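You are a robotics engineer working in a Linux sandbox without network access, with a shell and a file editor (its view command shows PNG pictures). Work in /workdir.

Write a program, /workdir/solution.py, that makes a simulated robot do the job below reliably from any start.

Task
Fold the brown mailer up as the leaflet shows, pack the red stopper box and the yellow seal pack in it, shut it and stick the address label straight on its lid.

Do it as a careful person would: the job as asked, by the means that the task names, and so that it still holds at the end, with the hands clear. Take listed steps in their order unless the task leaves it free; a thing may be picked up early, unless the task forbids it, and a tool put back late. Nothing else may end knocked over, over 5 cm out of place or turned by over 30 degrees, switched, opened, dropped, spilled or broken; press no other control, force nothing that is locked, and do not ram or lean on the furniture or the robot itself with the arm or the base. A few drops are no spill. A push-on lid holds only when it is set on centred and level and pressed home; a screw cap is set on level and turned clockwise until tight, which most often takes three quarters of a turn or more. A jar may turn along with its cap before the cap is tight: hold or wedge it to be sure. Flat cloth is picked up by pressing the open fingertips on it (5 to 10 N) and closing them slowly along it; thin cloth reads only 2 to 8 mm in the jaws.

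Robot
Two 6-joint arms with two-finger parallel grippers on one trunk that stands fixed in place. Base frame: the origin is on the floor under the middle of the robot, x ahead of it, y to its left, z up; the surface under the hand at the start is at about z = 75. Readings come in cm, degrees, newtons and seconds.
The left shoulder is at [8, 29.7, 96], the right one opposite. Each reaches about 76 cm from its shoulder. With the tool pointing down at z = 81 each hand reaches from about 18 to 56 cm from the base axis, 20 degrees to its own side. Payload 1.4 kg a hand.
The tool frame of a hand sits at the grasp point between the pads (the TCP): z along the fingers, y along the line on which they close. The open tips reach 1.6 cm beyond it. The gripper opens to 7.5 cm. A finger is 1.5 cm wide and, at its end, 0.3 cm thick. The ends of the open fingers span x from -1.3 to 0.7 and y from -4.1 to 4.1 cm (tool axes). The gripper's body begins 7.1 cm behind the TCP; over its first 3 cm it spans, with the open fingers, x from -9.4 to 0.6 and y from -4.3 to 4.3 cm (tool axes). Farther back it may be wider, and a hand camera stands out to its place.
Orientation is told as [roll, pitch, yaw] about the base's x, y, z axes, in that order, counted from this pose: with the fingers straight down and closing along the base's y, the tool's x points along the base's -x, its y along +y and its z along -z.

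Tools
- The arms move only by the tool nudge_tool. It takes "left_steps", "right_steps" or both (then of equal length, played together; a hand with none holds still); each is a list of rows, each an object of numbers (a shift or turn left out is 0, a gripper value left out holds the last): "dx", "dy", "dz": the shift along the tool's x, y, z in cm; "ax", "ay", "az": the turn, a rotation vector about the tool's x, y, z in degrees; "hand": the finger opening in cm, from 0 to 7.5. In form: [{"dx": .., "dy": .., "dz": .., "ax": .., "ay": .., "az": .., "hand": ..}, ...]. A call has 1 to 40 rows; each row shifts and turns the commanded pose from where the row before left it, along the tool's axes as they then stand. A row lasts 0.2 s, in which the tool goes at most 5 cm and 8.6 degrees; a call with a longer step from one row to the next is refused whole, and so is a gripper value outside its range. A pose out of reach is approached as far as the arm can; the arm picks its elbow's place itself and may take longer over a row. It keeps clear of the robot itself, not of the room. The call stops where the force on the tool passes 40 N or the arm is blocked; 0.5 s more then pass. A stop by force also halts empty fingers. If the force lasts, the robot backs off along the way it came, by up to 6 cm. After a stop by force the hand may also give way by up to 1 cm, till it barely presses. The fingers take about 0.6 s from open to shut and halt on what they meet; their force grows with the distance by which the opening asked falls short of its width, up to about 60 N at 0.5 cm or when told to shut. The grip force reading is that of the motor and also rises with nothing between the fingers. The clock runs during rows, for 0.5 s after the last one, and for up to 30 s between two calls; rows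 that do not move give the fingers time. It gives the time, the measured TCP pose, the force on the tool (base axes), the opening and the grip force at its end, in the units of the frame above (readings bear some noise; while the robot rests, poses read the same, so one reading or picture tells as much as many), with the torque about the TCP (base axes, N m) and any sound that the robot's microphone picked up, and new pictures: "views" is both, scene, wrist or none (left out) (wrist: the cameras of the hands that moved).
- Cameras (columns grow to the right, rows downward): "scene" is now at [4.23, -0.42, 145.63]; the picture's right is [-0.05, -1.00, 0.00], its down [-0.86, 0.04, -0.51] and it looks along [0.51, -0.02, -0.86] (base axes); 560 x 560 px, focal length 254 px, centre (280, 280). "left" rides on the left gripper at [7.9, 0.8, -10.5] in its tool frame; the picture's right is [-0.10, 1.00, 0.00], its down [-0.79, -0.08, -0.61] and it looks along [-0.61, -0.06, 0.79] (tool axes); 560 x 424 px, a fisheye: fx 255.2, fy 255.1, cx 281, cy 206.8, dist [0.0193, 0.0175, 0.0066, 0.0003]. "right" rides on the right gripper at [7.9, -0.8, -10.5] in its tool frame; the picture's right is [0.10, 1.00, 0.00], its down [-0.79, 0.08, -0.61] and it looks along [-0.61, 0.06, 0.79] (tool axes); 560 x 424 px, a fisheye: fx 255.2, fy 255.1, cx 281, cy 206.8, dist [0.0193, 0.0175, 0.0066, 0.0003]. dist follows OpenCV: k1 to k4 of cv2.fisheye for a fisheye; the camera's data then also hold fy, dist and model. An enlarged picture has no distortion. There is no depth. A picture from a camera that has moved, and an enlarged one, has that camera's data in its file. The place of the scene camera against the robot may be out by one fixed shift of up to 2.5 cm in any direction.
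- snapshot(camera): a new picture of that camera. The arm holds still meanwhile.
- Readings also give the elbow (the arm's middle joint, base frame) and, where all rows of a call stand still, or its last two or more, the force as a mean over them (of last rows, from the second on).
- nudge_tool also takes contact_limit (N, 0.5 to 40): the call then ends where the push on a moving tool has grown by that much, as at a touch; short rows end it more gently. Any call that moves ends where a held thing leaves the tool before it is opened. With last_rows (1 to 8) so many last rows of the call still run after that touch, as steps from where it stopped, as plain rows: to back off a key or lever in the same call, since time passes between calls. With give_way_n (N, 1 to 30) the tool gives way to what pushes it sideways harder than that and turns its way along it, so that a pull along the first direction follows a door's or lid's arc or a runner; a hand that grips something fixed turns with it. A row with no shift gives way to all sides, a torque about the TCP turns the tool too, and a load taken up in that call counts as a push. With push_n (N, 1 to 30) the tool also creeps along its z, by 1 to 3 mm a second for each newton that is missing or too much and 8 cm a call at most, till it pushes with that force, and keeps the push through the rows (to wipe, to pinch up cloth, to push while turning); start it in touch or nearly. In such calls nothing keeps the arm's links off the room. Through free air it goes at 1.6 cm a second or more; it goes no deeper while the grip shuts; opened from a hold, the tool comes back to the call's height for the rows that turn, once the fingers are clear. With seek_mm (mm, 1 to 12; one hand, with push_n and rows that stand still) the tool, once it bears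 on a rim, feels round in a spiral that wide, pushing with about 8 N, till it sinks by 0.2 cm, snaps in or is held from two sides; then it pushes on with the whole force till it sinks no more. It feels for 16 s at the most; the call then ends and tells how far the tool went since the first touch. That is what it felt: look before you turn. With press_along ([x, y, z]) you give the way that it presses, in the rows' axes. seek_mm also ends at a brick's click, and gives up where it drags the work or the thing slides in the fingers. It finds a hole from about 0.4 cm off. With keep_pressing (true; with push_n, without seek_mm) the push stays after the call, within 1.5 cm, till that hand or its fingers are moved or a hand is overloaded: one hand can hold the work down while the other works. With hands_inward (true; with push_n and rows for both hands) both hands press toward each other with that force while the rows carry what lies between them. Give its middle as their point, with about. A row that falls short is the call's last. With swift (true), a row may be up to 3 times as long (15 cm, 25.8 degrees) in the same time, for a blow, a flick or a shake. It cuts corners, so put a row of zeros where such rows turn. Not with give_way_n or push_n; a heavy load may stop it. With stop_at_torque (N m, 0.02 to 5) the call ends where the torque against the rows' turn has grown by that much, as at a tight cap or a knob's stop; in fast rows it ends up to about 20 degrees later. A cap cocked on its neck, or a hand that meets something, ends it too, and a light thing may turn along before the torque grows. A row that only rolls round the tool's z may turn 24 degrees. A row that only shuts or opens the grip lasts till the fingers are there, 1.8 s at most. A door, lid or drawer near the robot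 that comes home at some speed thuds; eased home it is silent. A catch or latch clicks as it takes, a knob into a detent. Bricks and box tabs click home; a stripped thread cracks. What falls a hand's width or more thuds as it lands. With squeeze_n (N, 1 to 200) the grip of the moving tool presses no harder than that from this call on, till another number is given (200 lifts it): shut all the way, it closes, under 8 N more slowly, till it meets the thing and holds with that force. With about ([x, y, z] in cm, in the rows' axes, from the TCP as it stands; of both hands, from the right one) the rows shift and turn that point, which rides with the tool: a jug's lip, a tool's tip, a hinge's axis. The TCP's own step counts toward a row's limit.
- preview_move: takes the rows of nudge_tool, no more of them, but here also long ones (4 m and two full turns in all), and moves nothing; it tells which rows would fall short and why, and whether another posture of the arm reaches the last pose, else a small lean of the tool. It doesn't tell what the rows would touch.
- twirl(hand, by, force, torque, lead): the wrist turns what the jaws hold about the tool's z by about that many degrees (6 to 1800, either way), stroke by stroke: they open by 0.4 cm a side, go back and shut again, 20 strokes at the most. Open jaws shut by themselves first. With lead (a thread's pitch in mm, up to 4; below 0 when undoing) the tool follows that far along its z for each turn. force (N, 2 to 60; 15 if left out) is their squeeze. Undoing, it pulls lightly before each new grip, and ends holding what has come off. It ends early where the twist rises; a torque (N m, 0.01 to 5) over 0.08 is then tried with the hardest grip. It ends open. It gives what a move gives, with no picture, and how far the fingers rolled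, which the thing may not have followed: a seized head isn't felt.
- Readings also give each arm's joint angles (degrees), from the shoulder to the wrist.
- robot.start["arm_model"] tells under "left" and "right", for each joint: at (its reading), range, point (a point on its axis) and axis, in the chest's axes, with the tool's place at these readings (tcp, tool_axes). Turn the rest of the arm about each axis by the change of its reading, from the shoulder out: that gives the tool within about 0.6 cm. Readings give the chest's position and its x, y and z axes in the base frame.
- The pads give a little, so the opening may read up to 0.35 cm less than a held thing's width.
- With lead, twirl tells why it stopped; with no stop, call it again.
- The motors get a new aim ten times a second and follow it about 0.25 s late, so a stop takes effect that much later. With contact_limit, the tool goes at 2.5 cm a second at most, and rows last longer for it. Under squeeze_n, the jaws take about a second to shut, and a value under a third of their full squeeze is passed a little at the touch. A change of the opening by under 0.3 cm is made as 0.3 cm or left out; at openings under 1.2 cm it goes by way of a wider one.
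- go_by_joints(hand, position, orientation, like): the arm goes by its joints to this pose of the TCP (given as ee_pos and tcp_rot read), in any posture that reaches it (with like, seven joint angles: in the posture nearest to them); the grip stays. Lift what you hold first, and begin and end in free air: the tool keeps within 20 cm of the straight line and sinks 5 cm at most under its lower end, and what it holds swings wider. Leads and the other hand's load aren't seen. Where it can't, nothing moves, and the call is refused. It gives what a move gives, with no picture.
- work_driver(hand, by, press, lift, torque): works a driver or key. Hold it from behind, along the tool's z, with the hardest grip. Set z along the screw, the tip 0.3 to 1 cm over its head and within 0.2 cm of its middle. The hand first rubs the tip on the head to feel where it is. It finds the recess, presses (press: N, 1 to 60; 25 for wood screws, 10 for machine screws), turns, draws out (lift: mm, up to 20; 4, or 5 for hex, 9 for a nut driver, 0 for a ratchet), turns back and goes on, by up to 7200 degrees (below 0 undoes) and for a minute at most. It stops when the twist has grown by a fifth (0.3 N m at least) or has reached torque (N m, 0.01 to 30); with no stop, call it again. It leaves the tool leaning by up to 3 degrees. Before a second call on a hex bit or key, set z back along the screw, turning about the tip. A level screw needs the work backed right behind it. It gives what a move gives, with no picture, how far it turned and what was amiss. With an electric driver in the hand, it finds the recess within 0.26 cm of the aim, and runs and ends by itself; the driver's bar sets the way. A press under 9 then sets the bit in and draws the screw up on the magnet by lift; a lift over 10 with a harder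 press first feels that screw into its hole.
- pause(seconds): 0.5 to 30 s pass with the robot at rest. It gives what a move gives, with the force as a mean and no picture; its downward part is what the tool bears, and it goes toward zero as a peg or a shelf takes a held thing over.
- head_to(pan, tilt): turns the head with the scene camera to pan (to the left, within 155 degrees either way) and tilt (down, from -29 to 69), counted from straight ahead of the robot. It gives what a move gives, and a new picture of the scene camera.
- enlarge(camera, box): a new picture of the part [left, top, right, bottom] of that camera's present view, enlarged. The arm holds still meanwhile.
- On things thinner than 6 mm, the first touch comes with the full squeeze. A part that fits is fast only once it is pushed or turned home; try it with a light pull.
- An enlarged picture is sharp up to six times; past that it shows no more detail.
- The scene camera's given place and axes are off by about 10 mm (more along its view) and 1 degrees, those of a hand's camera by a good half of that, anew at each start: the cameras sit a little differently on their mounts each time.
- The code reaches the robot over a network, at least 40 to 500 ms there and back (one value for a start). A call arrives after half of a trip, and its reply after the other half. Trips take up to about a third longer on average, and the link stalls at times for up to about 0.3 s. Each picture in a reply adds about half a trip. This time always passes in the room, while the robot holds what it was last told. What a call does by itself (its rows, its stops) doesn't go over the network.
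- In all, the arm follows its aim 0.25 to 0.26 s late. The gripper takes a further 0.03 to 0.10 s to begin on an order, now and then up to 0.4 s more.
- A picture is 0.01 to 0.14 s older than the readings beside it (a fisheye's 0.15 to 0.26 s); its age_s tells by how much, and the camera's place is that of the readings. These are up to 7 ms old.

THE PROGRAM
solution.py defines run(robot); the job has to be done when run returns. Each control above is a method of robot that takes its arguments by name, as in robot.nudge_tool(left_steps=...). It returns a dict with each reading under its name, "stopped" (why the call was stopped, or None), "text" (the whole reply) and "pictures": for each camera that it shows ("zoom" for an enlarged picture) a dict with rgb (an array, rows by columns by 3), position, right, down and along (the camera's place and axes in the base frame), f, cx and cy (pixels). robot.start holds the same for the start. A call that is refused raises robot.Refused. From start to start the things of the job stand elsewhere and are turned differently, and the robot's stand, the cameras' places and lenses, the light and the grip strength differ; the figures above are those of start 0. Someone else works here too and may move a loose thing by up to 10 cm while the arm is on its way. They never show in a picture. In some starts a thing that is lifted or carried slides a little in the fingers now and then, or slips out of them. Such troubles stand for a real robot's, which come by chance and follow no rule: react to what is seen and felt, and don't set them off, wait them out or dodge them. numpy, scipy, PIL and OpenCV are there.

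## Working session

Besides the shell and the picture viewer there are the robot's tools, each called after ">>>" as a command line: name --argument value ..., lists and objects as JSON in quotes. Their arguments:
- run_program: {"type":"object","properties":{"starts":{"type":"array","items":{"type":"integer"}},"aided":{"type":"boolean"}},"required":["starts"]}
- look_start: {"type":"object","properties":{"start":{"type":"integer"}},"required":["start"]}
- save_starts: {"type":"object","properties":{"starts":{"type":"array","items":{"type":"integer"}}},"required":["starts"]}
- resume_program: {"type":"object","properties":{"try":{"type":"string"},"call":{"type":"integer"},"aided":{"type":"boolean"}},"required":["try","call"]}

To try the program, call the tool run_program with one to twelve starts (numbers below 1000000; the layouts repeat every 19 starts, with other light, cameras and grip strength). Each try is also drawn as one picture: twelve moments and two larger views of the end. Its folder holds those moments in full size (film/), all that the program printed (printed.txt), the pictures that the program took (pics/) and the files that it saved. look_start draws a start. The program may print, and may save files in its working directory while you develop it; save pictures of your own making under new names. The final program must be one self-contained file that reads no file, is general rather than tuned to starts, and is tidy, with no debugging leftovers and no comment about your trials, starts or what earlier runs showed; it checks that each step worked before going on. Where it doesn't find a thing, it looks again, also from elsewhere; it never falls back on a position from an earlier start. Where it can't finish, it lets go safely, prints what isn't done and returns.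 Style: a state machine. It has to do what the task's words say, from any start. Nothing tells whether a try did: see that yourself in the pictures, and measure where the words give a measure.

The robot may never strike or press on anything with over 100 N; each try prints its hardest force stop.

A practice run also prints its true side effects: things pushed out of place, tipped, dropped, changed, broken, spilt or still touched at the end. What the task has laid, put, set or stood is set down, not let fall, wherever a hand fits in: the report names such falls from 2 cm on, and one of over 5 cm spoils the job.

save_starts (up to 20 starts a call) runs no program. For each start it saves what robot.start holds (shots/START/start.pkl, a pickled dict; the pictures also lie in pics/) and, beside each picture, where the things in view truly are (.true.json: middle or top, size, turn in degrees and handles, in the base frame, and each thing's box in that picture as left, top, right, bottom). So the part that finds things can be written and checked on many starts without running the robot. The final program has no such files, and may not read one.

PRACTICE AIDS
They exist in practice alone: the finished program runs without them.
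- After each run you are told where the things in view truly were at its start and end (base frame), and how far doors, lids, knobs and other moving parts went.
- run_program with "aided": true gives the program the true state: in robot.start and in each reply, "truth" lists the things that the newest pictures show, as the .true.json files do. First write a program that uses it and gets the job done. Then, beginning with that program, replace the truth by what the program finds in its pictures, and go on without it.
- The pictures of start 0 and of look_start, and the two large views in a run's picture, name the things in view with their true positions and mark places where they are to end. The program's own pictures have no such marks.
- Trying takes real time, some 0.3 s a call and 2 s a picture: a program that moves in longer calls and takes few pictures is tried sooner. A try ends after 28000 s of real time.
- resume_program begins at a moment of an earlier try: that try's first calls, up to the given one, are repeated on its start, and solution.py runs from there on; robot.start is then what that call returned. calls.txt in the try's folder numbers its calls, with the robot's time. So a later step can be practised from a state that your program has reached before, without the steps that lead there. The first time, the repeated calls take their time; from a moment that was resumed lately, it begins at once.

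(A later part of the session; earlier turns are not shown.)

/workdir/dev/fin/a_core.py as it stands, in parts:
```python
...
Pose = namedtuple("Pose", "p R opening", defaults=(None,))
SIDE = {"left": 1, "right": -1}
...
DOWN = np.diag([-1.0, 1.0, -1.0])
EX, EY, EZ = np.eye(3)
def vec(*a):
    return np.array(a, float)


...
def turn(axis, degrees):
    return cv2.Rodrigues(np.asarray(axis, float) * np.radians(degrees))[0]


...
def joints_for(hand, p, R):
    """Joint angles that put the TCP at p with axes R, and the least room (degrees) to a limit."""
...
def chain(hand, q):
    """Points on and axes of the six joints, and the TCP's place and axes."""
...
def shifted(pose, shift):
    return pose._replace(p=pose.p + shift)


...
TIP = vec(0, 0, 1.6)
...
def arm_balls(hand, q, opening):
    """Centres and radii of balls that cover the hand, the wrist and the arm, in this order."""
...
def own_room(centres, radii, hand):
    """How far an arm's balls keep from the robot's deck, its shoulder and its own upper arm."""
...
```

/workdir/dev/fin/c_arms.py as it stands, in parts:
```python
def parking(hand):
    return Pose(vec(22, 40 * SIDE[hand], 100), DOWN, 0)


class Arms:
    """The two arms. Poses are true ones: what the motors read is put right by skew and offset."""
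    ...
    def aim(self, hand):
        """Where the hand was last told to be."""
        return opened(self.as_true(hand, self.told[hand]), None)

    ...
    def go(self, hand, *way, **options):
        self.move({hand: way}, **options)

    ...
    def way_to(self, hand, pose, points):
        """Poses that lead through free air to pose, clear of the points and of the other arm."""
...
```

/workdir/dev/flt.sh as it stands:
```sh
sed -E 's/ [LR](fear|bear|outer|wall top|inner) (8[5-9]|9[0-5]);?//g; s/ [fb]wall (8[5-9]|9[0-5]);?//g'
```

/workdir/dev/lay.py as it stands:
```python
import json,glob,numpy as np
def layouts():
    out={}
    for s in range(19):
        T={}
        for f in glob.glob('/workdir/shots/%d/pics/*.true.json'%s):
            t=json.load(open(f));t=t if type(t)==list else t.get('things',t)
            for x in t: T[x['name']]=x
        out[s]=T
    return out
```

```bash
cd /workdir/dev; ls /workdir/runs | tail -30; cat lg.sh sh.sh sh2.sh mont.py t.sh
```

```text
024_start47
024_start9
025_start28
026_start28
027_start28
027_start47
027_start9
028_start28
028_start47
028_start66
028_start9
029_start28
030_start28
031_start28
032_start190
032_start191
032_start193
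032_start194
032_start195
032_start198
032_start200
032_start202
032_start203
032_start205
032_start207
032_start208
033_start202
034_start202
035_start28
035_start9
#!/bin/bash
# lg.sh RUNPREFIX [from-pattern]
f=$(ls -d /workdir/runs/$1* | head -1)/log.txt
sed -n "/${2:-.}/,\$p" $f | sed 's/left /L/g; s/right /R/g; s/front /f/g; s/back /b/g; s/ wall//g; s/  */ /g; s/\[ /[/g; s/, / /g; s/ room.*//'
sed 's/left /L/g; s/right /R/g; s/front /f/g; s/back /b/g; s/ wall//g; s/finger[ab]/F/g; s/left_/L/g; s/right_/R/g; s/_wall//g; s/Lwall top/Ltop/; s/Rwall top/Rtop/; s/, / /g; s/  */ /g' | cut -c1-${1:-230}
./flt.sh | sed -E 's/[LR]lid wing 8[5-9];? //g; s/,75.1. -90 0//; s/,75.1\] (-[0-9]+) 0/] \1/; s/tuck flap/t/g; s/tuck_flap/t/g; s/ T [0-9]+ M / /; s/ # *$//' | tr '\n' '|' ; echo
import sys,glob
from PIL import Image,ImageDraw
def mont(files,out='/tmp/a.png',cols=3,size=560):
    rows=(len(files)+cols-1)//cols
    ims=[Image.open(f).convert('RGB') for f in files]
    ims=[i.resize((size,int(size*i.height/i.width)),Image.LANCZOS) for i in ims]
    hh=max(i.height for i in ims)
    W=Image.new('RGB',(cols*size,rows*hh))
    for i,(f,im) in enumerate(zip(files,ims)):
        ImageDraw.Draw(im).text((3,3),f.split('/')[-1][:-4],fill=(255,255,0))
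        W.paste(im,(i%cols*size,i//cols*hh))
    W.save(out)
if __name__=='__main__':
    run=sorted(glob.glob('/workdir/runs/%s*'%sys.argv[1]))[0]
    f=sorted(glob.glob(run+'/pics/*%s.png'%sys.argv[2]))
    print(len(f))
    f=eval('f[%s]'%sys.argv[3]) if ',' not in sys.argv[3] else [f[i] for i in eval(sys.argv[3])]
    mont(f,cols=int(sys.argv[4]) if len(sys.argv)>4 else 3,size=int(sys.argv[5]) if len(sys.argv)>5 else 560)
#!/bin/bash
python t4.py "$@" 2>&1 | sed 's/left[ _]/L/g; s/right[ _]/R/g; s/front[ _]/f/g; s/back[ _]/b/g; s/[ _]wall//g; s/finger/F/g; s/, /,/g; s/  */ /g' | cut -c1-${W:-200}
```

```bash
cd /workdir/dev; cat exp0.py; grep -n '' /workdir/runs/028_start9/log.txt | grep -E ' T |==|item|label|heard' | sed 's/left /L/g; s/right /R/g; s/front /f/g; s/back /b/g; s/ wall//g; s/  */ /g; s/, /,/g' | cut -c1-170 | head -120
```

```text
import pickle,time
class Rig:
    def __init__(s,robot):
        s.skip=0;s.angles={};s.fixed=[];s.robot=robot;s.now=robot.start;s.log=[]
        s.cmd={h:s.pose(h) for h in SIDE}
    def pose(s,h): return np.array(s.now[h+'_ee_pos']),from_rpy(s.now[h+'_tcp_rot'])
    def call(s,name,**k):
        t=time.time()
        r=getattr(s.robot,name)(**k);s.now={**{a:b for a,b in s.now.items() if a.startswith(('left_','right_'))},**r}
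        s.log.append((name,k,s.now,dict(s.cmd)))
        for a,b in r.items():
            if any(w in (a+str(b)[:80]).lower() for w in ('click','sound','heard','thud')) and a not in ('text','truth','pictures'): s.note('   !!',len(s.log)+s.skip,a,b);s.heard=b
        return s.now
    def note(s,*a): print(*a,file=open('log.txt','a'))
    def save(s): pickle.dump(s.log,open('log.pkl','wb'))
    def move(s,goals,speed=3.0,spin=7.0,**opt):
        # goals: hand -> list of (p,R,opening)
        m=max(len(g) for g in goals.values());rows={h:[] for h in goals};idx=[]
        for k in range(m):
            n=1
            for h,g in goals.items():
                if k<len(g):
                    p,R=s.cmd[h];n=max(n,np.linalg.norm(g[k][0]-p)/speed,np.linalg.norm(rotvec(R.T@g[k][1]))/spin)
            n=int(np.ceil(n));idx+=[k]*n
            for h,g in goals.items():
                p,R=s.cmd[h];p1,R1,o=g[k] if k<len(g) else (p,R,None)
                rv=rotvec(R.T@R1)/n
                for i in range(n):
                    d=R.T@(p1-p)/n
                    row=dict(zip(('dx','dy','dz','ax','ay','az'),map(float,np.r_[d,rv])))
                    if o is not None: row['hand']=float(o)
                    rows[h].append(row);R=R@from_rotvec(rv)
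                s.cmd[h]=(np.array(p1,float),R1)
        N=len(next(iter(rows.values())))
        for i in range(0,N,40):
            r=s.call('nudge_tool',**{h+'_steps':v[i:i+40] for h,v in rows.items()},**opt)
            short=[v for k,v in r.items() if 'out of reach' in k]
            if r['stopped'] or short:
                s.note('   !! STOPPED',len(s.log)+s.skip,str(r['stopped'])[:70],str(short)[:200])
                for h in goals: s.cmd[h]=s.pose(h)
                if 'left the tool' in str(r['stopped']):
                    k=idx[i+int(r['stopped'].split()[3].strip(':'))-1];return s.move({h:g[k:] or g[-1:] for h,g in goals.items()},speed,spin,**opt)
                s.stops=getattr(s,'stops',0)+1
                if s.stops>3: raise SystemExit
                break
        for h in goals:
            p,R=s.pose(h)
            s.note(len(s.log)+s.skip,h,'t',r['time'],'at',np.round(p,2),'err',np.round(p-s.cmd[h][0],2),np.round(rotvec(R@s.cmd[h][1].T),1),'F',r[h+'_ft_force'],'o',r[h+'_opening'],'room',round(joints_for(h,p,R)[1]))
        return r
    def zoom(s,p,size,cam='scene'):
        c=s.scene;d=np.array(p)-c['position']
        u=c['cx']+c['f']*(d@c['right'])/(d@c['along']);v=c['cy']+c['f']*(d@c['down'])/(d@c['along'])
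        k=size/2*c['f']/(d@c['along'])
        return s.call('enlarge',camera='scene',box=[int(u-k),int(v-k),int(u-k)+int(2*k),int(v-k)+int(2*k)])
    def head(s,pan,tilt): s.scene=s.call('head_to',pan=pan,tilt=tilt)['pictures']['scene']
    def jpath(s,h,p,R,o=None,start=None):
        p0,R0=start or s.cmd[h]
        q0,_=joints_for(h,p0,R0);q1,room=joints_for(h,p,R)
        if room<1: s.note('NOT REACHABLE',h,p,np.round(q1))
        k=OTHER[h];P=placements(*s.box,s.angles);pts=[FILLED[n]@R_.T+t for n,(R_,t) in P.items()]+s.fixed
        O=Obstacles(h,np.vstack(pts),arm_balls(k,joints_for(k,*s.pose(k))[0],s.now[k+'_opening']))
        t=time.time();route,bad=O.route(q0,q1,s.now[h+'_opening'] if o is None else o);W=[]
        if bad>0 or len(route)>2: s.note('   route',len(route),round(bad,1),round(time.time()-t,1))
        for q0,q1 in zip(route,route[1:]):
            n=max(1,int(np.abs(q1-q0).max()/5))
            while True:
                out=[chain(h,q0+(q1-q0)*k/n)[2:] for k in range(n+1)]
                if all(np.linalg.norm(a[0]-b[0])<2.9 and np.linalg.norm(rotvec(a[1].T@b[1]))<6.9 for a,b in zip(out,out[1:])): break
                n+=1
            W+=[(a,b,o) for a,b in out[1:]]
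        return W[:-1]+[(np.array(p,float),R,o)]
    def truth(s):
        out=[]
        for t in s.now.get('truth',[]):
            n=t['name'].replace('brown mailer','').strip()
            if n=='address label' and not s.fixed: s.fixed=[block_points(vec(*t['centre'])+turn(EZ,t['yaw']+90)@EX*4.2,t['yaw'],(12,12,7.5))]
            if 'now' in t:
                s.angles[n]=t['now']
                if abs(t['now'])>0.5: out.append('%s %.0f'%(n,t['now']))
            elif n=='': out.append('M %s %s %s'%(t['centre'],t['yaw'],t['tilt']))
        s.note('   T',len(s.log)+s.skip,'; '.join(out))
TIP=vec(0,0,1.6)
def at(tip,R,o=None,off=TIP): return (np.array(tip,float)-R@off,R,o)
def push(h,tip,R,F,o=None,off=TIP):
    p,R=pushing(h,np.array(tip,float)-R@off,R,np.array(F,float),np.array(tip,float));return p,R,o
def frame(g):
    th={t['name'].replace('brown mailer','').strip():t for t in g.now['truth']}
    m=th[''];a=m['yaw']+90
    return vec(*m['centre'][:2],75.0),turn(EZ,a)
def best(h,p,Rs): return max(Rs,key=lambda R:joints_for(h,p-R@TIP,R)[1])
1: T 0 M [35.9,-0.1,75.1] -85.0 0
2: T 1 M [35.9,-0.1,75.1] -85.0 0
3:== stage 0
11: T 9 M [35.9,-0.1,75.2] -85.0 0; Lbear 16
13: T 11 M [35.9,-0.1,75.2] -85.0 0; Lbear 172
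16: T 14 M [35.9,-0.1,75.2] -85.0 0; Lbear 90
23: T 21 M [35.9,-0.1,75.2] -85.0 0; Lbear 84; Rbear 14
25: T 23 M [35.9,-0.1,75.2] -85.0 0; Rbear 172; Lbear 84
28: T 26 M [35.9,-0.1,75.2] -85.0 0; Rbear 91; Lbear 84
29: T 27 M [35.9,-0.1,75.2] -85.0 0; Rbear 91; Lbear 84
30:== stage 1
35: T 31 M [35.0,1.2,75.2] -90.0 0; Lbear 91; Louter 1; Rbear 90; Lfear 1
37: T 33 M [42.8,1.1,75.3] -90.0 0; Lbear 92; bwall -1; lid 1; Rbear 90; Lfear 1
38:== stage 2
41: T 36 M [43.9,0.8,78.1] -90.0 10; Lbear 92; bwall -1; lid 9; Lfear 1; Rbear 90
45: T 40 M [43.9,1.1,77.3] -89.0 7; fwall 2; Lbear 90; bwall 2; Llid wing 1; Lfear 1; lid 2
48: T 43 M [43.9,0.9,75.2] -89.0 0; fwall 22; Lbear 90; Louter 1; Lfear 1; Rbear 90
50: T 45 M [43.9,0.9,75.1] -89.0 0; fwall 130; Lbear 90; Rbear 90
52: T 47 M [43.9,0.9,75.1] -89.0 0; fwall 159; Rfear -66; Lbear 90; Lfear -66; Rbear 90
54: T 49 M [43.9,0.9,75.1] -89.0 0; Lbear 90; fwall 86; Rfear -35; Lfear -35; Rbear 90
57: T 52 M [43.9,0.9,75.1] -89.0 0; Rfear -35; fwall 86; Rbear 90; Lfear -35
58:== stage 3
61: T 55 M [43.9,1.1,75.2] -89.0 0; Rbear 89; Rfear -35; fwall 86; Lbear 90; tuck flap 1
63: T 57 M [37.7,0.0,75.2] -91.0 0; Rbear 88; lid -1; Rfear -35; fwall 86; Lbear 90
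66: T 60 M [37.3,-0.2,75.2] -90.0 0; Rbear 89; Lfear 16; fwall 90
68: T 62 M [37.5,0.6,75.2] -92.0 0; Rbear 88; Lfear 161; fwall 91; Lbear 90
70: T 64 M [37.4,0.4,75.2] -91.0 0; Rbear 88; Lfear 85; fwall 87; Lbear 90
74: T 68 M [37.0,1.2,75.2] -94.0 0; Lbear 89; Rbear 88; Llid wing 1; Lfear 85
77: T 71 M [36.8,1.5,75.2] -95.0 0; Lbear 89; Rfear 11; Llid wing 1; fwall 89; Lfear 85
79: T 73 M [36.7,1.2,75.3] -94.0 1; Lbear 89; Rfear 159; fwall 88; Llid wing 1; bwall -2; lid 1; Lfear 85
81: T 75 M [36.7,1.2,75.2] -95.0 0; Lbear 89; Rfear 83; Llid wing 1; bwall -1; fwall 87; lid 1; Lfear 85
82:== stage 4
85: T 78 M [36.8,1.3,75.1] -95.0 0; Lbear 89; Llid wing 1; bwall 37; Lfear 85; fwall 87; Rbear 88
91: T 84 M [36.7,1.3,75.1] -95.0 0; Rbear 88; bwall 37; Rfear 83; Lfear 85
93: T 86 M [38.7,1.3,75.2] -95.0 0; Rbear 88; Rfear 83; bwall 85; Llid wing 1; fwall 87; Lfear 85
95: T 88 M [38.7,1.3,75.2] -95.0 0; Rbear 88; Rfear 83; bwall 88; Llid wing 1; fwall 87; Lfear 85
96:== stage 5
101: T 93 M [38.8,1.3,75.3] -95.0 1; Rbear 88; Linner 6; Rfear 83; Router 2; Lwall top 7; bwall 89; Louter 11; fwall 87
103: T 95 M [38.7,0.0,75.4] -93.0 1; Rbear 93; Louter 89; Lwall top 94; Linner 53; Lfear 89; Lbear 90; Rfear 83; Router 2; bwall 89
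107: T 99 M [39.5,-0.4,75.2] -96.0 1; Louter 90; Rbear 91; Linner 110; Lfear 90; Lbear 90; Lwall top 70; Rfear 83; bwall 89
109: T 101 M [39.5,-0.4,75.2] -96.0 1; Louter 90; Rbear 91; Linner 108; Lfear 90; Lbear 90; Lwall top 72; Rfear 83; bwall 89
110: !! 102 heard click,click
112: T 103 M [39.6,-0.3,75.2] -97.0 0; Louter 90; Rbear 90; Linner 100; Lfear 90; Lbear 90; Lwall top 80; Rfear 83; bwall 90
114: T 105 M [39.6,-0.3,75.2] -97.0 0; Linner 90; Rbear 89; Louter 90; Lfear 90; Lbear 90; Lwall top 89; Rfear 83; bwall 90
116: T 107 M [39.6,-0.3,75.2] -97.0 0; Louter 90; Linner 90; Rbear 90; Lfear 90; Lwall top 89; Lbear 90; Rfear 83; bwall 90
117:== stage 6
121: T 111 M [43.2,7.1,75.4] -102.0 1; Louter 90; Linner 92; Lfear 90; Lwall top 89; Lbear 90; fwall 88; bwall 89; Llid wing 9; Rbear 88; Rfear 82
123: T 113 M [43.5,7.1,75.3] -89.0 1; Louter 90; Linner 92; Lfear 90; Lwall top 89; Lbear 90; fwall 88; bwall 89; Llid wing 9; Rfear 82; Rbear 88
129: T 119 M [43.6,7.4,75.5] -88.0 1; Louter 90; Linner 92; Lfear 90; Lwall top 88; Rinner 7; Lbear 90; Rwall top 8; fwall 88; bwall 89; Llid wing 9; Router 16
131: T 121 M [43.7,8.0,75.4] -88.0 2; Linner 92; Louter 90; Rinner 5; Lfear 90; Rwall top 9; Lwall top 89; Lbear 90; Router 90; Rfear 90; Rbear 90
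134: T 124 M [44.3,8.3,75.5] -86.0 2; Rinner -6; Louter 90; Linner 92; Lfear 90; Rwall top 11; Lwall top 89; Lbear 90; Router 90; Rbear 91; Rfear 90
136: T 126 M [44.3,8.4,75.5] -86.0 2; Rinner -6; Louter 90; Linner 92; Lfear 90; Rwall top 11; Lwall top 89; Lbear 90; Router 90; Rbear 91; Rfear 90
139: T 128 M [44.5,8.4,75.5] -86.0 2; Rinner 1; Louter 90; Linner 92; Lfear 90; Rwall top 9; Lwall top 89; Lbear 90; Router 86; Rbear 91; Rfear 89
141: T 130 M [44.5,8.4,75.5] -86.0 2; Louter 90; Linner 92; Lfear 90; Rwall top 8; Lwall top 89; Lbear 90; Router 88; Rbear 91; Rfear 89
143: T 132 M [44.5,8.4,75.5] -86.0 2; Rinner -1; Louter 90; Linner 92; Lfear 90; Rwall top 8; Lwall top 89; Lbear 90; Router 89; Rbear 91; Rfear 89
145: T 134 M [44.5,8.4,75.5] -86.0 2; Rinner -1; Louter 90; Linner 92; Lfear 90; Rwall top 8; Lwall top 89; Lbear 90; Router 89; Rbear 91; Rfear 89
148: T 136 M [44.6,8.5,75.5] -86.0 2; Rinner 2; Louter 90; Linner 92; Lfear 90; Rwall top 10; Lwall top 89; Lbear 90; Router 86; Rbear 91; Rfear 89
150: T 138 M [44.6,8.5,75.5] -86.0 2; Louter 90; Linner 92; Lfear 90; Rwall top 8; Lwall top 89; Lbear 90; Router 89; Rbear 91; Rfear 90
152: T 140 M [44.7,8.5,75.5] -86.0 2; Rinner -1; Louter 90; Linner 92; Lfear 90; Rwall top 7; Lwall top 89; Lbear 90; Router 90; Rbear 91; Rfear 90
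154: T 142 M [44.7,8.5,75.5] -86.0 2; Rinner -1; Louter 90; Linner 92; Lfear 90; Rwall top 7; Lwall top 89; Lbear 90; Router 90; Rbear 91; Rfear 90
157: T 144 M [44.7,8.6,75.5] -86.0 2; Rinner 3; Louter 90; Linner 92; Lfear 90; Rwall top 10; Lwall top 89; Lbear 90; Router 85; Rbear 91; Rfear 89
159: T 146 M [44.8,8.6,75.5] -85.0 2; Louter 90; Linner 92; Lfear 90; Rwall top 8; Lwall top 89; Lbear 90; Router 90; Rbear 91; Rfear 90
161: T 148 M [44.8,8.6,75.5] -85.0 2; Rinner -1; Louter 90; Linner 92; Lfear 90; Rwall top 7; Lwall top 89; Lbear 90; Router 90; Rbear 91; Rfear 90
163: T 150 M [44.8,8.6,75.5] -85.0 2; Rinner 1; Louter 90; Linner 92; Lfear 90; Rwall top 9; Lwall top 89; Lbear 90; Router 85; Rbear 91; Rfear 89
165: T 152 M [44.9,8.6,75.6] -85.0 2; Louter 90; Linner 92; Rinner -6; Lfear 90; Rwall top 8; Lwall top 89; Lbear 90; Router 90; Rbear 91; Rfear 90
```

View /workdir/start0/pics/000_scene.png

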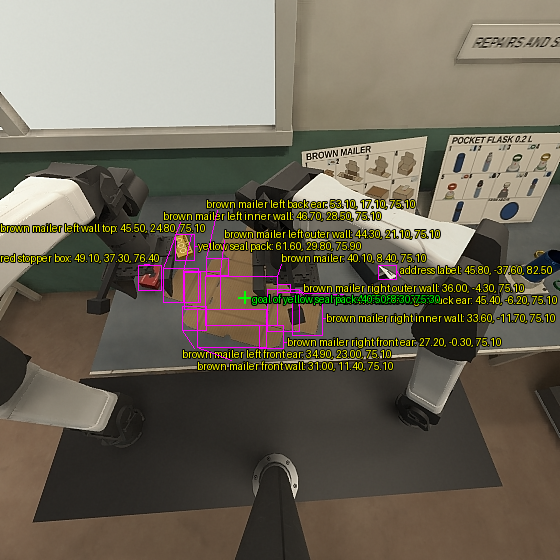

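```bash
cd /workdir/dev; diff f2.py f2_run31.py | cut -c1-260; ./lg.sh 031 '== stage 8.5' | cut -c1-175 | sed 's/Louter 90;//; s/Router 90;//; s/[LR]inner 9[0-9];//g; s/[LR][fb]ear [89][0-9];//g; s/[LR] top [89][0-9];//g' | head -90
```

```text
== stage 8.5
 route 4 0 0.3
240 Rt 416.8 at [30.76 8.12 94.4 ] err [0.11 0.19 0.58] [0.1 -0. -0.1] F [2.2 2.7 1.8] o 0.0
241 Rt 419.9 at [30.24 7.9 89.75] err [-2.58 0.53 1.28] [1.3 4.9 2.3] F [-4.2 -0.3 3.9] o 0.0
241 Lt 419.9 at [48.72 9.96 79.68] err [1.68 -0.03 1. ] [-0.8 -4.1 0.1] F [6.8 1.1 2.2] o 0.0
 T 242 M [41.7 8.5 75.2] -90.0 0; bwall 91; tuck flap 44; lid 45;   Lwall top 88; Llid wing 88; fwall 90;   Rwall top 89
243 Rt 421.4 at [30.63 7.89 87.23] err [-2.55 0.25 0.52] [-0.3 4.6 1.7] F [-4.1 0.5 2.0] o 0.0
243 Lt 421.4 at [48.69 9.99 79.63] err [1.65 0. 0.95] [-0.7 -4. 0.1] F [4.3 -0.1 1.3] o 0.0
 T 244 M [41.7 8.5 75.2] -90.0 0; bwall 91; tuck flap 67; lid 46; fwall 90;   Lwall top 88; Llid wing 88;   Rwall top 89
245 Rt 423.4 at [33.96 8.15 83.77] err [-1.37 0.33 -0.52] [-0.4 3.3 1.9] F [-1.3 1.9 0.1] o 0.0
245 Lt 423.4 at [48.71 9.98 79.63] err [1.67 -0.01 0.95] [-0.8 -4.1 0.1] F [3.0 0.1 2.2] o 0.0
 T 246 M [41.7 8.5 75.1] -90.0 0; bwall 91; fwall 90; tuck flap 100; lid 43;   Lwall top 88; Llid wing 88;  Rlid wing 88; Rwall top 89
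247 Rt 426.2 at [29.02 8.13 91.62] err [0.18 0.17 -0.1 ] [0.1 0.4 -0. ] F [1.4 2.7 -0.2] o 0.0
247 Lt 426.2 at [48.8 9.99 79.57] err [0.87 -0.04 0.79] [-0.7 -2.3 0. ] F [0.7 0.6 -0.3] o 0.0
 T 248 M [41.7 8.5 75.1] -90.0 0; bwall 91; tuck flap 50; lid 43;   Lwall top 88; Llid wing 88;   fwall 90; Rwall top 89
== stage 9
 route 4 0 0.1
249 Rt 432.3 at [37.36 9.51 94.26] err [-0.09 0.19 0.26] [0.6 0.2 -0. ] F [0.4 -0.7 0.6] o 5.6
250 Rt 435.3 at [40.59 9.41 90.36] err [-1.41 0.94 0.02] [0.8 3.1 1.7] F [-2.8 0.8 2.5] o 5.6
250 Lt 435.3 at [48.66 10.02 79.41] err [1.62 0.03 0.73] [-0.7 -3.9 0.2] F [-0.7 -0.1 0.0] o 0.0
 T 251 M [41.6 8.5 75.2] -90.0 0; bwall 91; tuck flap 122; lid 40; Llid wing 88;   Lwall top 88; Rlid wing 88; fwall 90;  Rinner 91
 T off [-0.8 -0.8] [5.1 -1.7]
252 Rt 437.5 at [40.18 9.04 88.98] err [-0.2 1.19 0.95] [2.2 -0.3 1. ] F [-0.4 1.8 1.5] o 3.88
 T 253 M [41.6 8.5 75.1] -89.0 0; tuck flap 131; bwall 91; lid 40; Llid wing 88;  Rlid wing 88;  Lwall top 88; fwall 90; Rwall top 89; Lfear 90
 T off [-1.1 0.1] [4.3 -4. ]
254 Rt 439.3 at [39.19 9.09 87.65] err [0.73 1.36 1.77] [3.1 -1.7 0.2] F [-1.4 0.6 2.5] o 3.94
 T 255 M [41.6 8.5 75.1] -89.0 0; tuck flap 129; bwall 91; lid 49; Llid wing 88; fwall 90;  Lwall top 88; Rlid wing 88;  Rwall top 89; Lfear 90
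 T off [-0.7 0.2] [2.3 -4.5]
256 Rt 441.1 at [38.08 9.12 86.15] err [1.02 1.64 2.38] [4.4 -3. 0.1] F [2.2 1.7 2.7] o 3.96
 T 257 M [41.6 8.5 75.1] -89.0 0; tuck flap 125; bwall 91; lid 60; fwall 90; Llid wing 89; Lwall top 88;  Rlid wing 89;   Rwall top 89
 T off [0. 0.5] [1. -5.2]
258 Rt 442.5 at [37.91 9.14 85.51] err [0.5 1.06 1.84] [2.5 -1.6 0.1] F [-1.5 -2.4 3.1] o 3.92
 T 259 M [41.6 8.5 75.1] -89.0 0; tuck flap 125; bwall 91; lid 64; fwall 90; Llid wing 89; Lwall top 88;  Rlid wing 89;   Rwall top 89
 T off [-0.2 -0.1] [1.4 -3.4]
260 Rt 443.5 at [37.98 9.04 85.25] err [0.56 0.91 1.91] [2.1 -1.6 -0.3] F [-1.0 1.1 3.2] o 3.92
 T 261 M [41.6 8.5 75.1] -89.0 0; tuck flap 125; bwall 91; lid 66; fwall 90; Llid wing 89; Lwall top 88;  Rlid wing 89;   Rwall top 89
 T off [-0.3 -0.3] [1.5 -3.2]
262 Rt 446.6 at [35.85 8.5 84.61] err [2.68 1.22 1.95] [3.1 -6.3 -0.3] F [1.3 -1.3 1.9] o 7.5
262 Lt 446.6 at [48.12 10.11 78.93] err [0.19 0.08 0.15] [-0.5 -0.8 0.1] F [0.4 0.1 0.6] o 0.0
 T 263 M [38.6 8.0 75.1] -93.0 0; lid 75; tuck flap 101; bwall 91; fwall 89; Llid wing 89; Lwall top 88; Rlid wing 89; Rwall top 89;   Louter 90
264 Rt 450.2 at [35.53 8.37 83.14] err [5.05 4.27 5.73] [9.8 -12.3 0.7] F [-0.1 -1.9 13.8] o 7.5
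 T 265 M [38.6 8.0 75.1] -93.0 0; lid 91; bwall 91; tuck flap 88; fwall 89; Lwall top 88; Llid wing 89;   Rwall top 89; Rlid wing 89; Louter 90
266 Lt 452.8 at [51.64 9.17 88.9 ] err [-0.32 -0.01 -0.23] [0.4 0.3 -0.2] F [-4.6 1.3 -1.6] o 0.0
267 Rt 455.2 at [35.64 8.28 90.52] err [0.11 -0.1 -0.63] [-0.7 0.5 -0.2] F [0.2 -1.5 -1.1] o 7.5
 T 269 M [38.6 8.0 75.1] -93.0 0; lid 91; fwall 89; tuck flap 88; bwall 91; Lwall top 88; Rwall top 89; Llid wing 89; Rlid wing 89;   Louter 90
270 Rt 461.8 at [30.15 -26.85 93.07] err [0.15 0.15 0.07] [0.4 0.1 0.4] F [-0.9 1.2 0.4] o 0.0
271 Lt 464.8 at [30.18 27.01 93.13] err [0.18 0.01 0.13] [-0. -0.1 -0.3] F [2.3 0.1 0.8] o 0.0
 T 273 M [38.6 8.0 75.1] -93.0 0; Lwall top 88;   Llid wing 89;  lid 91; fwall 89; tuck flap 88; bwall 91; Rwall top 89
```

```bash
cd /workdir/dev; cat guard.py; python - <<'E'
from lay import layouts
import numpy as np
for k,T in layouts().items():
    l=T.get('address label');print(k,[ (n[:3],T[n]['centre'][:2],T[n]['yaw']) for n in ('red stopper box','yellow seal pack') if n in T], l and (l['centre'][:2],l['yaw']+90))
E
```

```text
from fitg import parts,segd
from core import *
def feats(h,poses):
    A=parts(h,poses);n=len(poses);F={};s=SIDE[h]
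    rep=lambda *a:np.tile(vec(*a),(n,1))
    B=dict(trunk=(rep(0,0,20),rep(0,0,140)),base=(rep(6,30*s,86),rep(6,30*s,96)),upper=A['upper'])
    t=np.linspace(0,1,5)[:,None,None]
    for a in A:
        if a=='upper': continue
        g=a.rstrip('12')
        def put(b,d): F[g,b]=np.minimum(F.get((g,b),1e9),d)
        for b in B:
            if not (a=='fore' and b=='upper'): put(b,segd(*A[a],*B[b]))
        p=A[a][0]+t*(A[a][1]-A[a][0]);dx=p[...,0]-13.5;dz=p[...,2]-84
        put('deck',(np.hypot(np.maximum(dx,0),np.maximum(dz,0))+np.minimum(np.maximum(dx,dz),0)).min(0))
    return F
if __name__=='__main__':
    import pickle,re,collections
    ok=[];bad=[]
    for W,r in pickle.load(open('../runs/016_start9/prev.pkl','rb')):
        ms=re.findall(r'(left|right) hand would fall short: row (\d+)[^(]*\(row \d+: ([^;]*);',r)
        n=len(W['left']);first=min([int(m[1]) for m in ms]+[n+1])
        ok+=W['left'][max(7,first-6):first-1]
        if ms and 'body' in ms[0][2] and first>8: bad.append(W['left'][first-1])
    Fo,Fb=feats('left',ok),feats('left',bad)
    lo={k:np.percentile(Fo[k],.3) for k in Fo};m=np.array([Fb[k]-lo[k] for k in Fo]);K=list(Fo);c=collections.Counter(m.argmin(0))
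    for i,n in c.most_common(): print(K[i],n,'least ok %.1f'%lo[K[i]],np.round(np.percentile(m[i][m.argmin(0)==i],[0,25,50,75,100]),1))
    un=np.where(m.min(0)>2.5)[0];print(len(un))
    for i in un[:14]: print(np.round(bad[i][0]),np.round(to_rpy(bad[i][1])),np.round(joints_for('left',*bad[i])[0]))
LIM={('f','deck'):4.3,('b','deck'):6.3,('cam','deck'):4.5,('w','deck'):4.8,('link','deck'):7,('fore','deck'):9,('motor','deck'):7,('cam','base'):8,('f','base'):9.3,('b','base'):9.3,('w','base'):9.3,('link','base'):10,('cam','upper'):6.2,('f','upper'):8,('w','upper'):8,('b','upper'):8,('motor','upper'):9.5,('link','upper'):9.2}
def body_room(h,p,R):
    F=feats(h,[(p,R)]);k=min(LIM,key=lambda k:F[k][0]-LIM[k]);return F[k][0]-LIM[k],k
RAD=dict(upper=3.5,fore=3.5,link=3.8,motor=3,cam=2.3,f=1,w=1,b=1.3)
def arm_room(L,R,ol=7.5,orr=7.5):
    A,B=parts('left',[L],ol),parts('right',[R],orr);ka,kb=list(A),list(B)
    a=np.array([A[k][:,0] for k in ka]);b=np.array([B[k][:,0] for k in kb]);i,j=np.meshgrid(range(len(ka)),range(len(kb)),indexing='ij');i,j=i.ravel(),j.ravel()
    r=np.array([RAD[k.rstrip('12')] for k in ka]);d=segd(a[i,0],a[i,1],b[j,0],b[j,1])-r[i]-r[j];m=d.argmin();return d[m],(ka[i[m]],kb[j[m]])
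0 [('red', [49.1, 37.3], -15.0), ('yel', [61.6, 29.8], -156.0)] ([45.8, -37.6], 24.0)
1 [('red', [39.3, 44.2], 102.0), ('yel', [56.3, 44.5], 173.0)] ([57.1, -29.1], -24.0)
2 [('red', [23.8, 29.3], -47.0), ('yel', [39.1, 32.8], -15.0)] ([33.8, -35.4], 30.0)
3 [('red', [55.6, 21.3], -169.0), ('yel', [39.7, 36.7], 28.0)] ([55.5, -36.0], -22.0)
4 [('red', [40.1, 37.0], -24.0), ('yel', [55.2, 39.0], 68.0)] ([57.6, -19.5], -35.0)
5 [('red', [47.2, 12.9], -14.0), ('yel', [35.5, 28.3], -163.0)] ([40.5, -40.8], 17.0)
6 [('red', [20.7, 21.5], 98.0), ('yel', [52.5, 33.0], 44.0)] ([51.2, -23.1], -11.0)
7 [('red', [31.4, 26.4], -50.0), ('yel', [64.3, 23.8], 73.0)] ([50.8, -41.9], 8.0)
8 [('red', [46.4, 30.1], -48.0), ('yel', [63.4, 29.9], -147.0)] ([45.5, -36.3], 11.0)
9 [('red', [49.5, 30.2], 166.0), ('yel', [71.4, 25.8], 138.0)] ([41.0, -39.5], -1.0)
10 [('red', [47.5, 13.5], 151.0), ('yel', [43.4, 25.2], 5.0)] ([46.9, -43.0], -25.0)
11 [('red', [69.1, 27.0], -125.0), ('yel', [51.8, 33.5], 13.0)] ([38.4, -38.3], 23.0)
12 [('red', [39.8, 24.2], 167.0), ('yel', [62.0, 17.2], -81.0)] ([50.8, -35.2], 9.0)
13 [('red', [43.3, 37.6], 179.0), ('yel', [24.1, 38.3], 120.0)] ([48.8, -22.5], -10.0)
14 [('red', [35.9, 31.1], 163.0), ('yel', [49.7, 22.2], 112.0)] ([53.0, -27.5], -6.0)
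15 [('red', [24.4, 46.2], 148.0), ('yel', [50.8, 46.7], -82.0)] ([36.4, -29.4], -5.0)
16 [('red', [47.7, 32.6], -5.0), ('yel', [66.2, 35.9], 152.0)] ([50.5, -35.8], 14.0)
17 [('red', [53.2, 23.1], -175.0), ('yel', [75.7, 12.2], -44.0)] ([59.4, -33.2], -17.0)
18 [('red', [58.0, 17.6], -168.0), ('yel', [47.1, 26.1], -67.0)] ([41.7, -41.3], -15.0)
```

>>> look_start --start 6

```text
time: 0.0
left_ee_pos: [32.99, 21.79, 96.48]
left_tcp_rot: [0.2, 0.0, 0.0]
left_ft_force: [0.0, 0.2, 0.0]
left_moment: [-0.02, 0.0, 0.03]
left_opening: 7.5
left_grasp_force: 0.1
left_joint angles: [14.8, 11.6, 0.0, 95.2, 73.2, 90.2, 14.8]
left_elbow: [13.1, 28.11, 121.9]
right_ee_pos: [26.8, -5.17, 96.43]
right_tcp_rot: [-0.2, 0.1, 0.3]
right_ft_force: [0.0, 0.8, 0.0]
right_moment: [0.02, 0.0, -0.02]
right_opening: 7.5
right_grasp_force: 0.0
right_joint angles: [44.6, 18.2, 0.0, 87.0, 75.0, 90.1, 44.3]
right_elbow: [13.31, -22.81, 121.11]
chest position: [0.02, 0.01, 95.99]
chest axes: [[1.0, 0.0004, 0.0], [-0.0004, 1.0, 0.0], [0.0, 0.0, 1.0]]
head pan, tilt: [8.9, 62.2]
pictures: runs/036_start6/pics/000_scene.png, runs/036_start6/pics/000_right.png, runs/036_start6/pics/000_left.png
```

View /workdir/runs/036_start6/pics/000_scene.png

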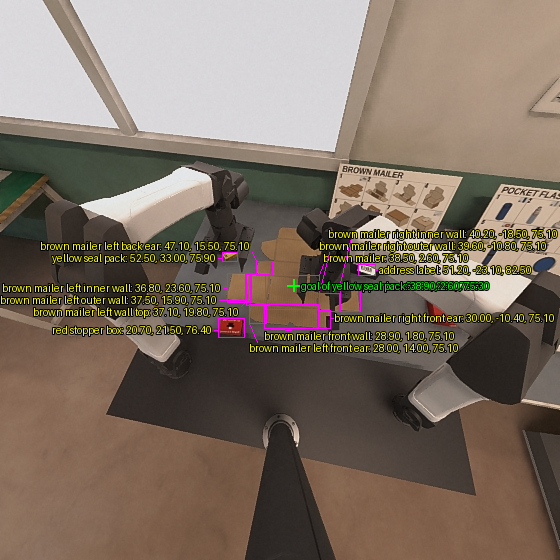

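```bash
cd /workdir/dev; cat > s3.py <<'E'
def run(robot):
    import pickle
    A=Arms(robot);out=[]
    floor=np.array([(x,y,76.) for x in range(20,80,2) for y in range(-60,60,2)])
    for h in SIDE: A.go(h,*A.way_to(h,parking(h),floor))
    for h in SIDE:
        for end,lean,roll,o in itertools.product((0,180),(-15,0,15,30),(0,10,-10,18,-18),(7.5,6.4)):
            M=turn(EZ,98+end);R=M@turn(EY,-lean)@turn(EX,roll)@DOWN
            P=Pose(vec(20.7,21.5,75.8)-R@TIP,R,o)
            q,room=joints_for(h,P.p,R)
            if room<2: continue
            if o<7 and roll: continue
            top=shifted(P,vec(7,0,0));q1=joints_for(h,top.p,R)[0];q0=joints_for(h,*A.aim(h)[:2])[0]
            if joints_for(h,top.p,R)[1]<0: continue
            mid=joints_for(h,top.p+vec(4,0,12),R)[0]
            W=[Pose(*chain(h,x)[2:],o) for x in np.r_[np.linspace(q0,mid,12)[1:],np.linspace(mid,q1,4)[1:]]]+[shifted(P,vec(d,0,0)) for d in np.arange(6.5,-3,-.5)]
            rows,_=A.rows({h:W},99,99)
            try: t=robot.preview_move(**{h+'_steps':rows[h]})['text']
            except robot.Refused as e: t=str(e)
            m=re.findall(r'would fall short: row (\d+)[^(]*\(row \d+: ([^;)]*)',t)
            print(h,end,lean,roll,o,'own %.1f'%own_room(*arm_balls(h,q,o),h),'room',round(room),[(6.5-.5*(int(a)-15),b[:40]) for a,b in m] or t[:50],file=open('log.txt','a'))
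E
python build.py fin/a_core.py fin/b_shape.py fin/c_arms.py fin/d_plan.py fin/e_eyes.py fin/z_dev.py s3.py
```

```text
1113 lines
```

>>> run_program --starts '[6]'

```text
start 6: the program ran to its end; ended at 13 s after 38 calls; force stops 0; side effects: none; picture: runs/037_start6/film.png
truly, at the start (base frame, cm): brown mailer middle [38.5, 2.6, 75.1], turned -85.0 degrees; red stopper box middle [20.7, 21.5, 76.4], turned 98.0 degrees; brown mailer inside top [38.9, 2.6, 75.3], turned -85.0 degrees; yellow seal pack middle [52.5, 33.0, 75.9], turned 44.0 degrees; address label middle [51.2, -23.1, 82.5], turned -101.0 degrees; brown mailer left inner wall middle [36.8, 23.6, 75.1], turned to 0.0 degrees (shut 90.0, open 0.0); brown mailer left wall top middle [37.1, 19.8, 75.1], turned to 0.0 degrees (shut 90.0, open 0.0); brown mailer right front ear middle [30.0, -10.4, 75.1], turned to -0.0 degrees (shut 90.0, open 0.0); brown mailer front wall middle [28.9, 1.8, 75.1], turned to 0.0 degrees (shut 90.0, open 0.0); brown mailer left outer wall middle [37.5, 15.9, 75.1], turned to 0.0 degrees (shut 90.0, open 0.0); brown mailer left front ear middle [28.0, 14.0, 75.1], turned to -0.0 degrees (shut 90.0, open 0.0); brown mailer right outer wall middle [39.6, -10.8, 75.1], turned to 0.0 degrees (shut 90.0, open 0.0); brown mailer left back ear middle [47.1, 15.5, 75.1], turned to 0.0 degrees (shut 90.0, open 0.0); brown mailer right wall top middle [39.9, -14.7, 75.1], turned to 0.0 degrees (shut 90.0, open 0.0); brown mailer right inner wall middle [40.2, -18.5, 75.1], turned to 0.0 degrees (shut 90.0, open 0.0); brown mailer right back ear middle [49.0, -8.9, 75.1], turned to 0.0 degrees (shut 90.0, open 0.0)
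truly, at the end (base frame, cm): brown mailer middle [38.5, 2.6, 75.1], turned -85.0 degrees; red stopper box middle [20.7, 21.5, 76.4], turned 98.0 degrees; brown mailer inside top [38.9, 2.6, 75.3], turned -85.0 degrees; yellow seal pack middle [52.5, 33.0, 75.9], turned 44.0 degrees; address label middle [51.2, -23.1, 82.5], turned -101.0 degrees; brown mailer left inner wall middle [36.8, 23.6, 75.1], turned to 0.0 degrees (shut 90.0, open 0.0); red scrap tray middle [41.5, -57.0, 76.7], turned -90.0 degrees; brown mailer left wall top middle [37.1, 19.8, 75.1], turned to 0.0 degrees (shut 90.0, open 0.0); brown mailer left front ear middle [28.0, 14.0, 75.1], turned to -0.0 degrees (shut 90.0, open 0.0); brown mailer left outer wall middle [37.5, 15.9, 75.1], turned to 0.0 degrees (shut 90.0, open 0.0); brown mailer right inner wall middle [40.2, -18.5, 75.1], turned to 0.0 degrees (shut 90.0, open 0.0); brown mailer right front ear middle [30.0, -10.4, 75.1], turned to -0.0 degrees (shut 90.0, open 0.0); brown mailer right wall top middle [39.9, -14.7, 75.1], turned to 0.0 degrees (shut 90.0, open 0.0); brown mailer right outer wall middle [39.6, -10.8, 75.1], turned to 0.0 degrees (shut 90.0, open 0.0); brown mailer left back ear middle [47.1, 15.5, 75.1], turned to 0.0 degrees (shut 90.0, open 0.0); label feeder middle [55.1, -23.9, 78.7], turned -101.0 degrees
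truly, parts that move: brown mailer left inner wall turns from 90 (shut) to 0 (open) degrees: 0 at the start, 0 to 0 on the way, 0 at the end; brown mailer left wall top turns from 90 (shut) to 0 (open) degrees: 0 at the start, 0 to 0 on the way, 0 at the end; brown mailer right front ear turns from 90 (shut) to 0 (open) degrees: -0 at the start, -0 to -0 on the way, -0 at the end; brown mailer front wall turns from 90 (shut) to 0 (open) degrees: 0 at the start, 0 to 0 on the way, 0 at the end; brown mailer left outer wall turns from 90 (shut) to 0 (open) degrees: 0 at the start, 0 to 0 on the way, 0 at the end; brown mailer left front ear turns from 90 (shut) to 0 (open) degrees: -0 at the start, -0 to -0 on the way, -0 at the end; brown mailer right outer wall turns from 90 (shut) to 0 (open) degrees: 0 at the start, 0 to 0 on the way, 0 at the end; brown mailer left back ear turns from 90 (shut) to 0 (open) degrees: 0 at the start, 0 to 0 on the way, 0 at the end
```

```bash
cd /workdir/dev; cut -c1-150 ../runs/037_start6/log.txt
```

```text
left 0 -15 0 7.5 own -3.2 room 8 [(0.5, "the arm would meet the robot's body")]
left 0 -15 0 6.4 own -2.6 room 8 [(0.5, "the arm would meet the robot's body")]
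left 0 -15 10 7.5 own -1.6 room 17 [(-1.0, "the arm would meet the robot's body")]
left 0 -15 18 7.5 own -0.3 room 25 [(-2.0, "the arm would meet the robot's body")]
left 0 0 0 7.5 own -2.8 room 4 [(0.0, "the arm would meet the robot's body")]
left 0 0 0 6.4 own -2.3 room 4 [(0.0, "the arm would meet the robot's body")]
left 0 0 10 7.5 own -1.1 room 8 [(-1.5, "the arm would meet the robot's body")]
left 0 0 18 7.5 own 0.0 room 11 [(-2.5, "the arm would meet the robot's body")]
left 180 -15 0 7.5 own -1.4 room 35 [(-1.5, "the arm would meet the robot's body")]
left 180 -15 0 6.4 own -0.8 room 35 [(-1.5, "the arm would meet the robot's body")]
left 180 -15 10 7.5 own -2.8 room 30 [(0.0, "the arm would meet the robot's body")]
left 180 -15 -10 7.5 own 0.2 room 41 every row is in reach
left 180 -15 18 7.5 own -3.8 room 26 [(1.5, "the arm would meet the robot's body")]
left 180 -15 -18 7.5 own 0.7 room 43 every row is in reach
left 180 0 0 7.5 own -1.7 room 24 [(-1.0, "the arm would meet the robot's body")]
left 180 0 0 6.4 own -1.1 room 24 [(-1.0, "the arm would meet the robot's body")]
left 180 0 10 7.5 own -3.1 room 18 [(0.5, "the arm would meet the robot's body")]
left 180 0 -10 7.5 own -0.1 room 31 [(-2.5, "the arm would meet the robot's body")]
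left 180 0 18 7.5 own -4.1 room 13 [(1.5, "the arm would meet the robot's body")]
left 180 0 -18 7.5 own 0.6 room 37 every row is in reach
left 180 15 0 7.5 own -2.0 room 14 [(-0.5, "the arm would meet the robot's body")]
left 180 15 0 6.4 own -1.4 room 14 [(-0.5, "the arm would meet the robot's body")]
left 180 15 10 7.5 own -3.4 room 7 [(0.5, "the arm would meet the robot's body")]
left 180 15 -10 7.5 own -0.4 room 23 [(-2.5, "the arm would meet the robot's body")]
left 180 15 -18 7.5 own 0.6 room 30 every row is in reach
left 180 30 0 7.5 own -2.3 room 8 [(-0.5, "the arm would meet the robot's body")]
left 180 30 0 6.4 own -1.8 room 8 [(-0.5, "the arm would meet the robot's body")]
left 180 30 -10 7.5 own -0.8 room 18 [(-2.0, "the arm would meet the robot's body")]
left 180 30 -18 7.5 own 0.4 room 26 every row is in reach
right 0 15 -10 7.5 own -3.4 room 36 [(1.5, "the arm would meet the robot's body")]
right 0 15 -18 7.5 own -4.5 room 46 [(3.0, "the arm would meet the robot's body")]
right 0 30 0 7.5 own -1.6 room 65 [(-1.0, "the arm would meet the robot's body")]
right 0 30 0 6.4 own -1.1 room 65 [(-1.0, "the arm would meet the robot's body")]
right 0 30 10 7.5 own -0.2 room 56 every row is in reach
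right 0 30 -10 7.5 own -3.0 room 68 [(0.5, "the arm would meet the robot's body")]
right 0 30 -18 7.5 own -4.2 room 69 [(2.0, "the arm would meet the robot's body")]
```

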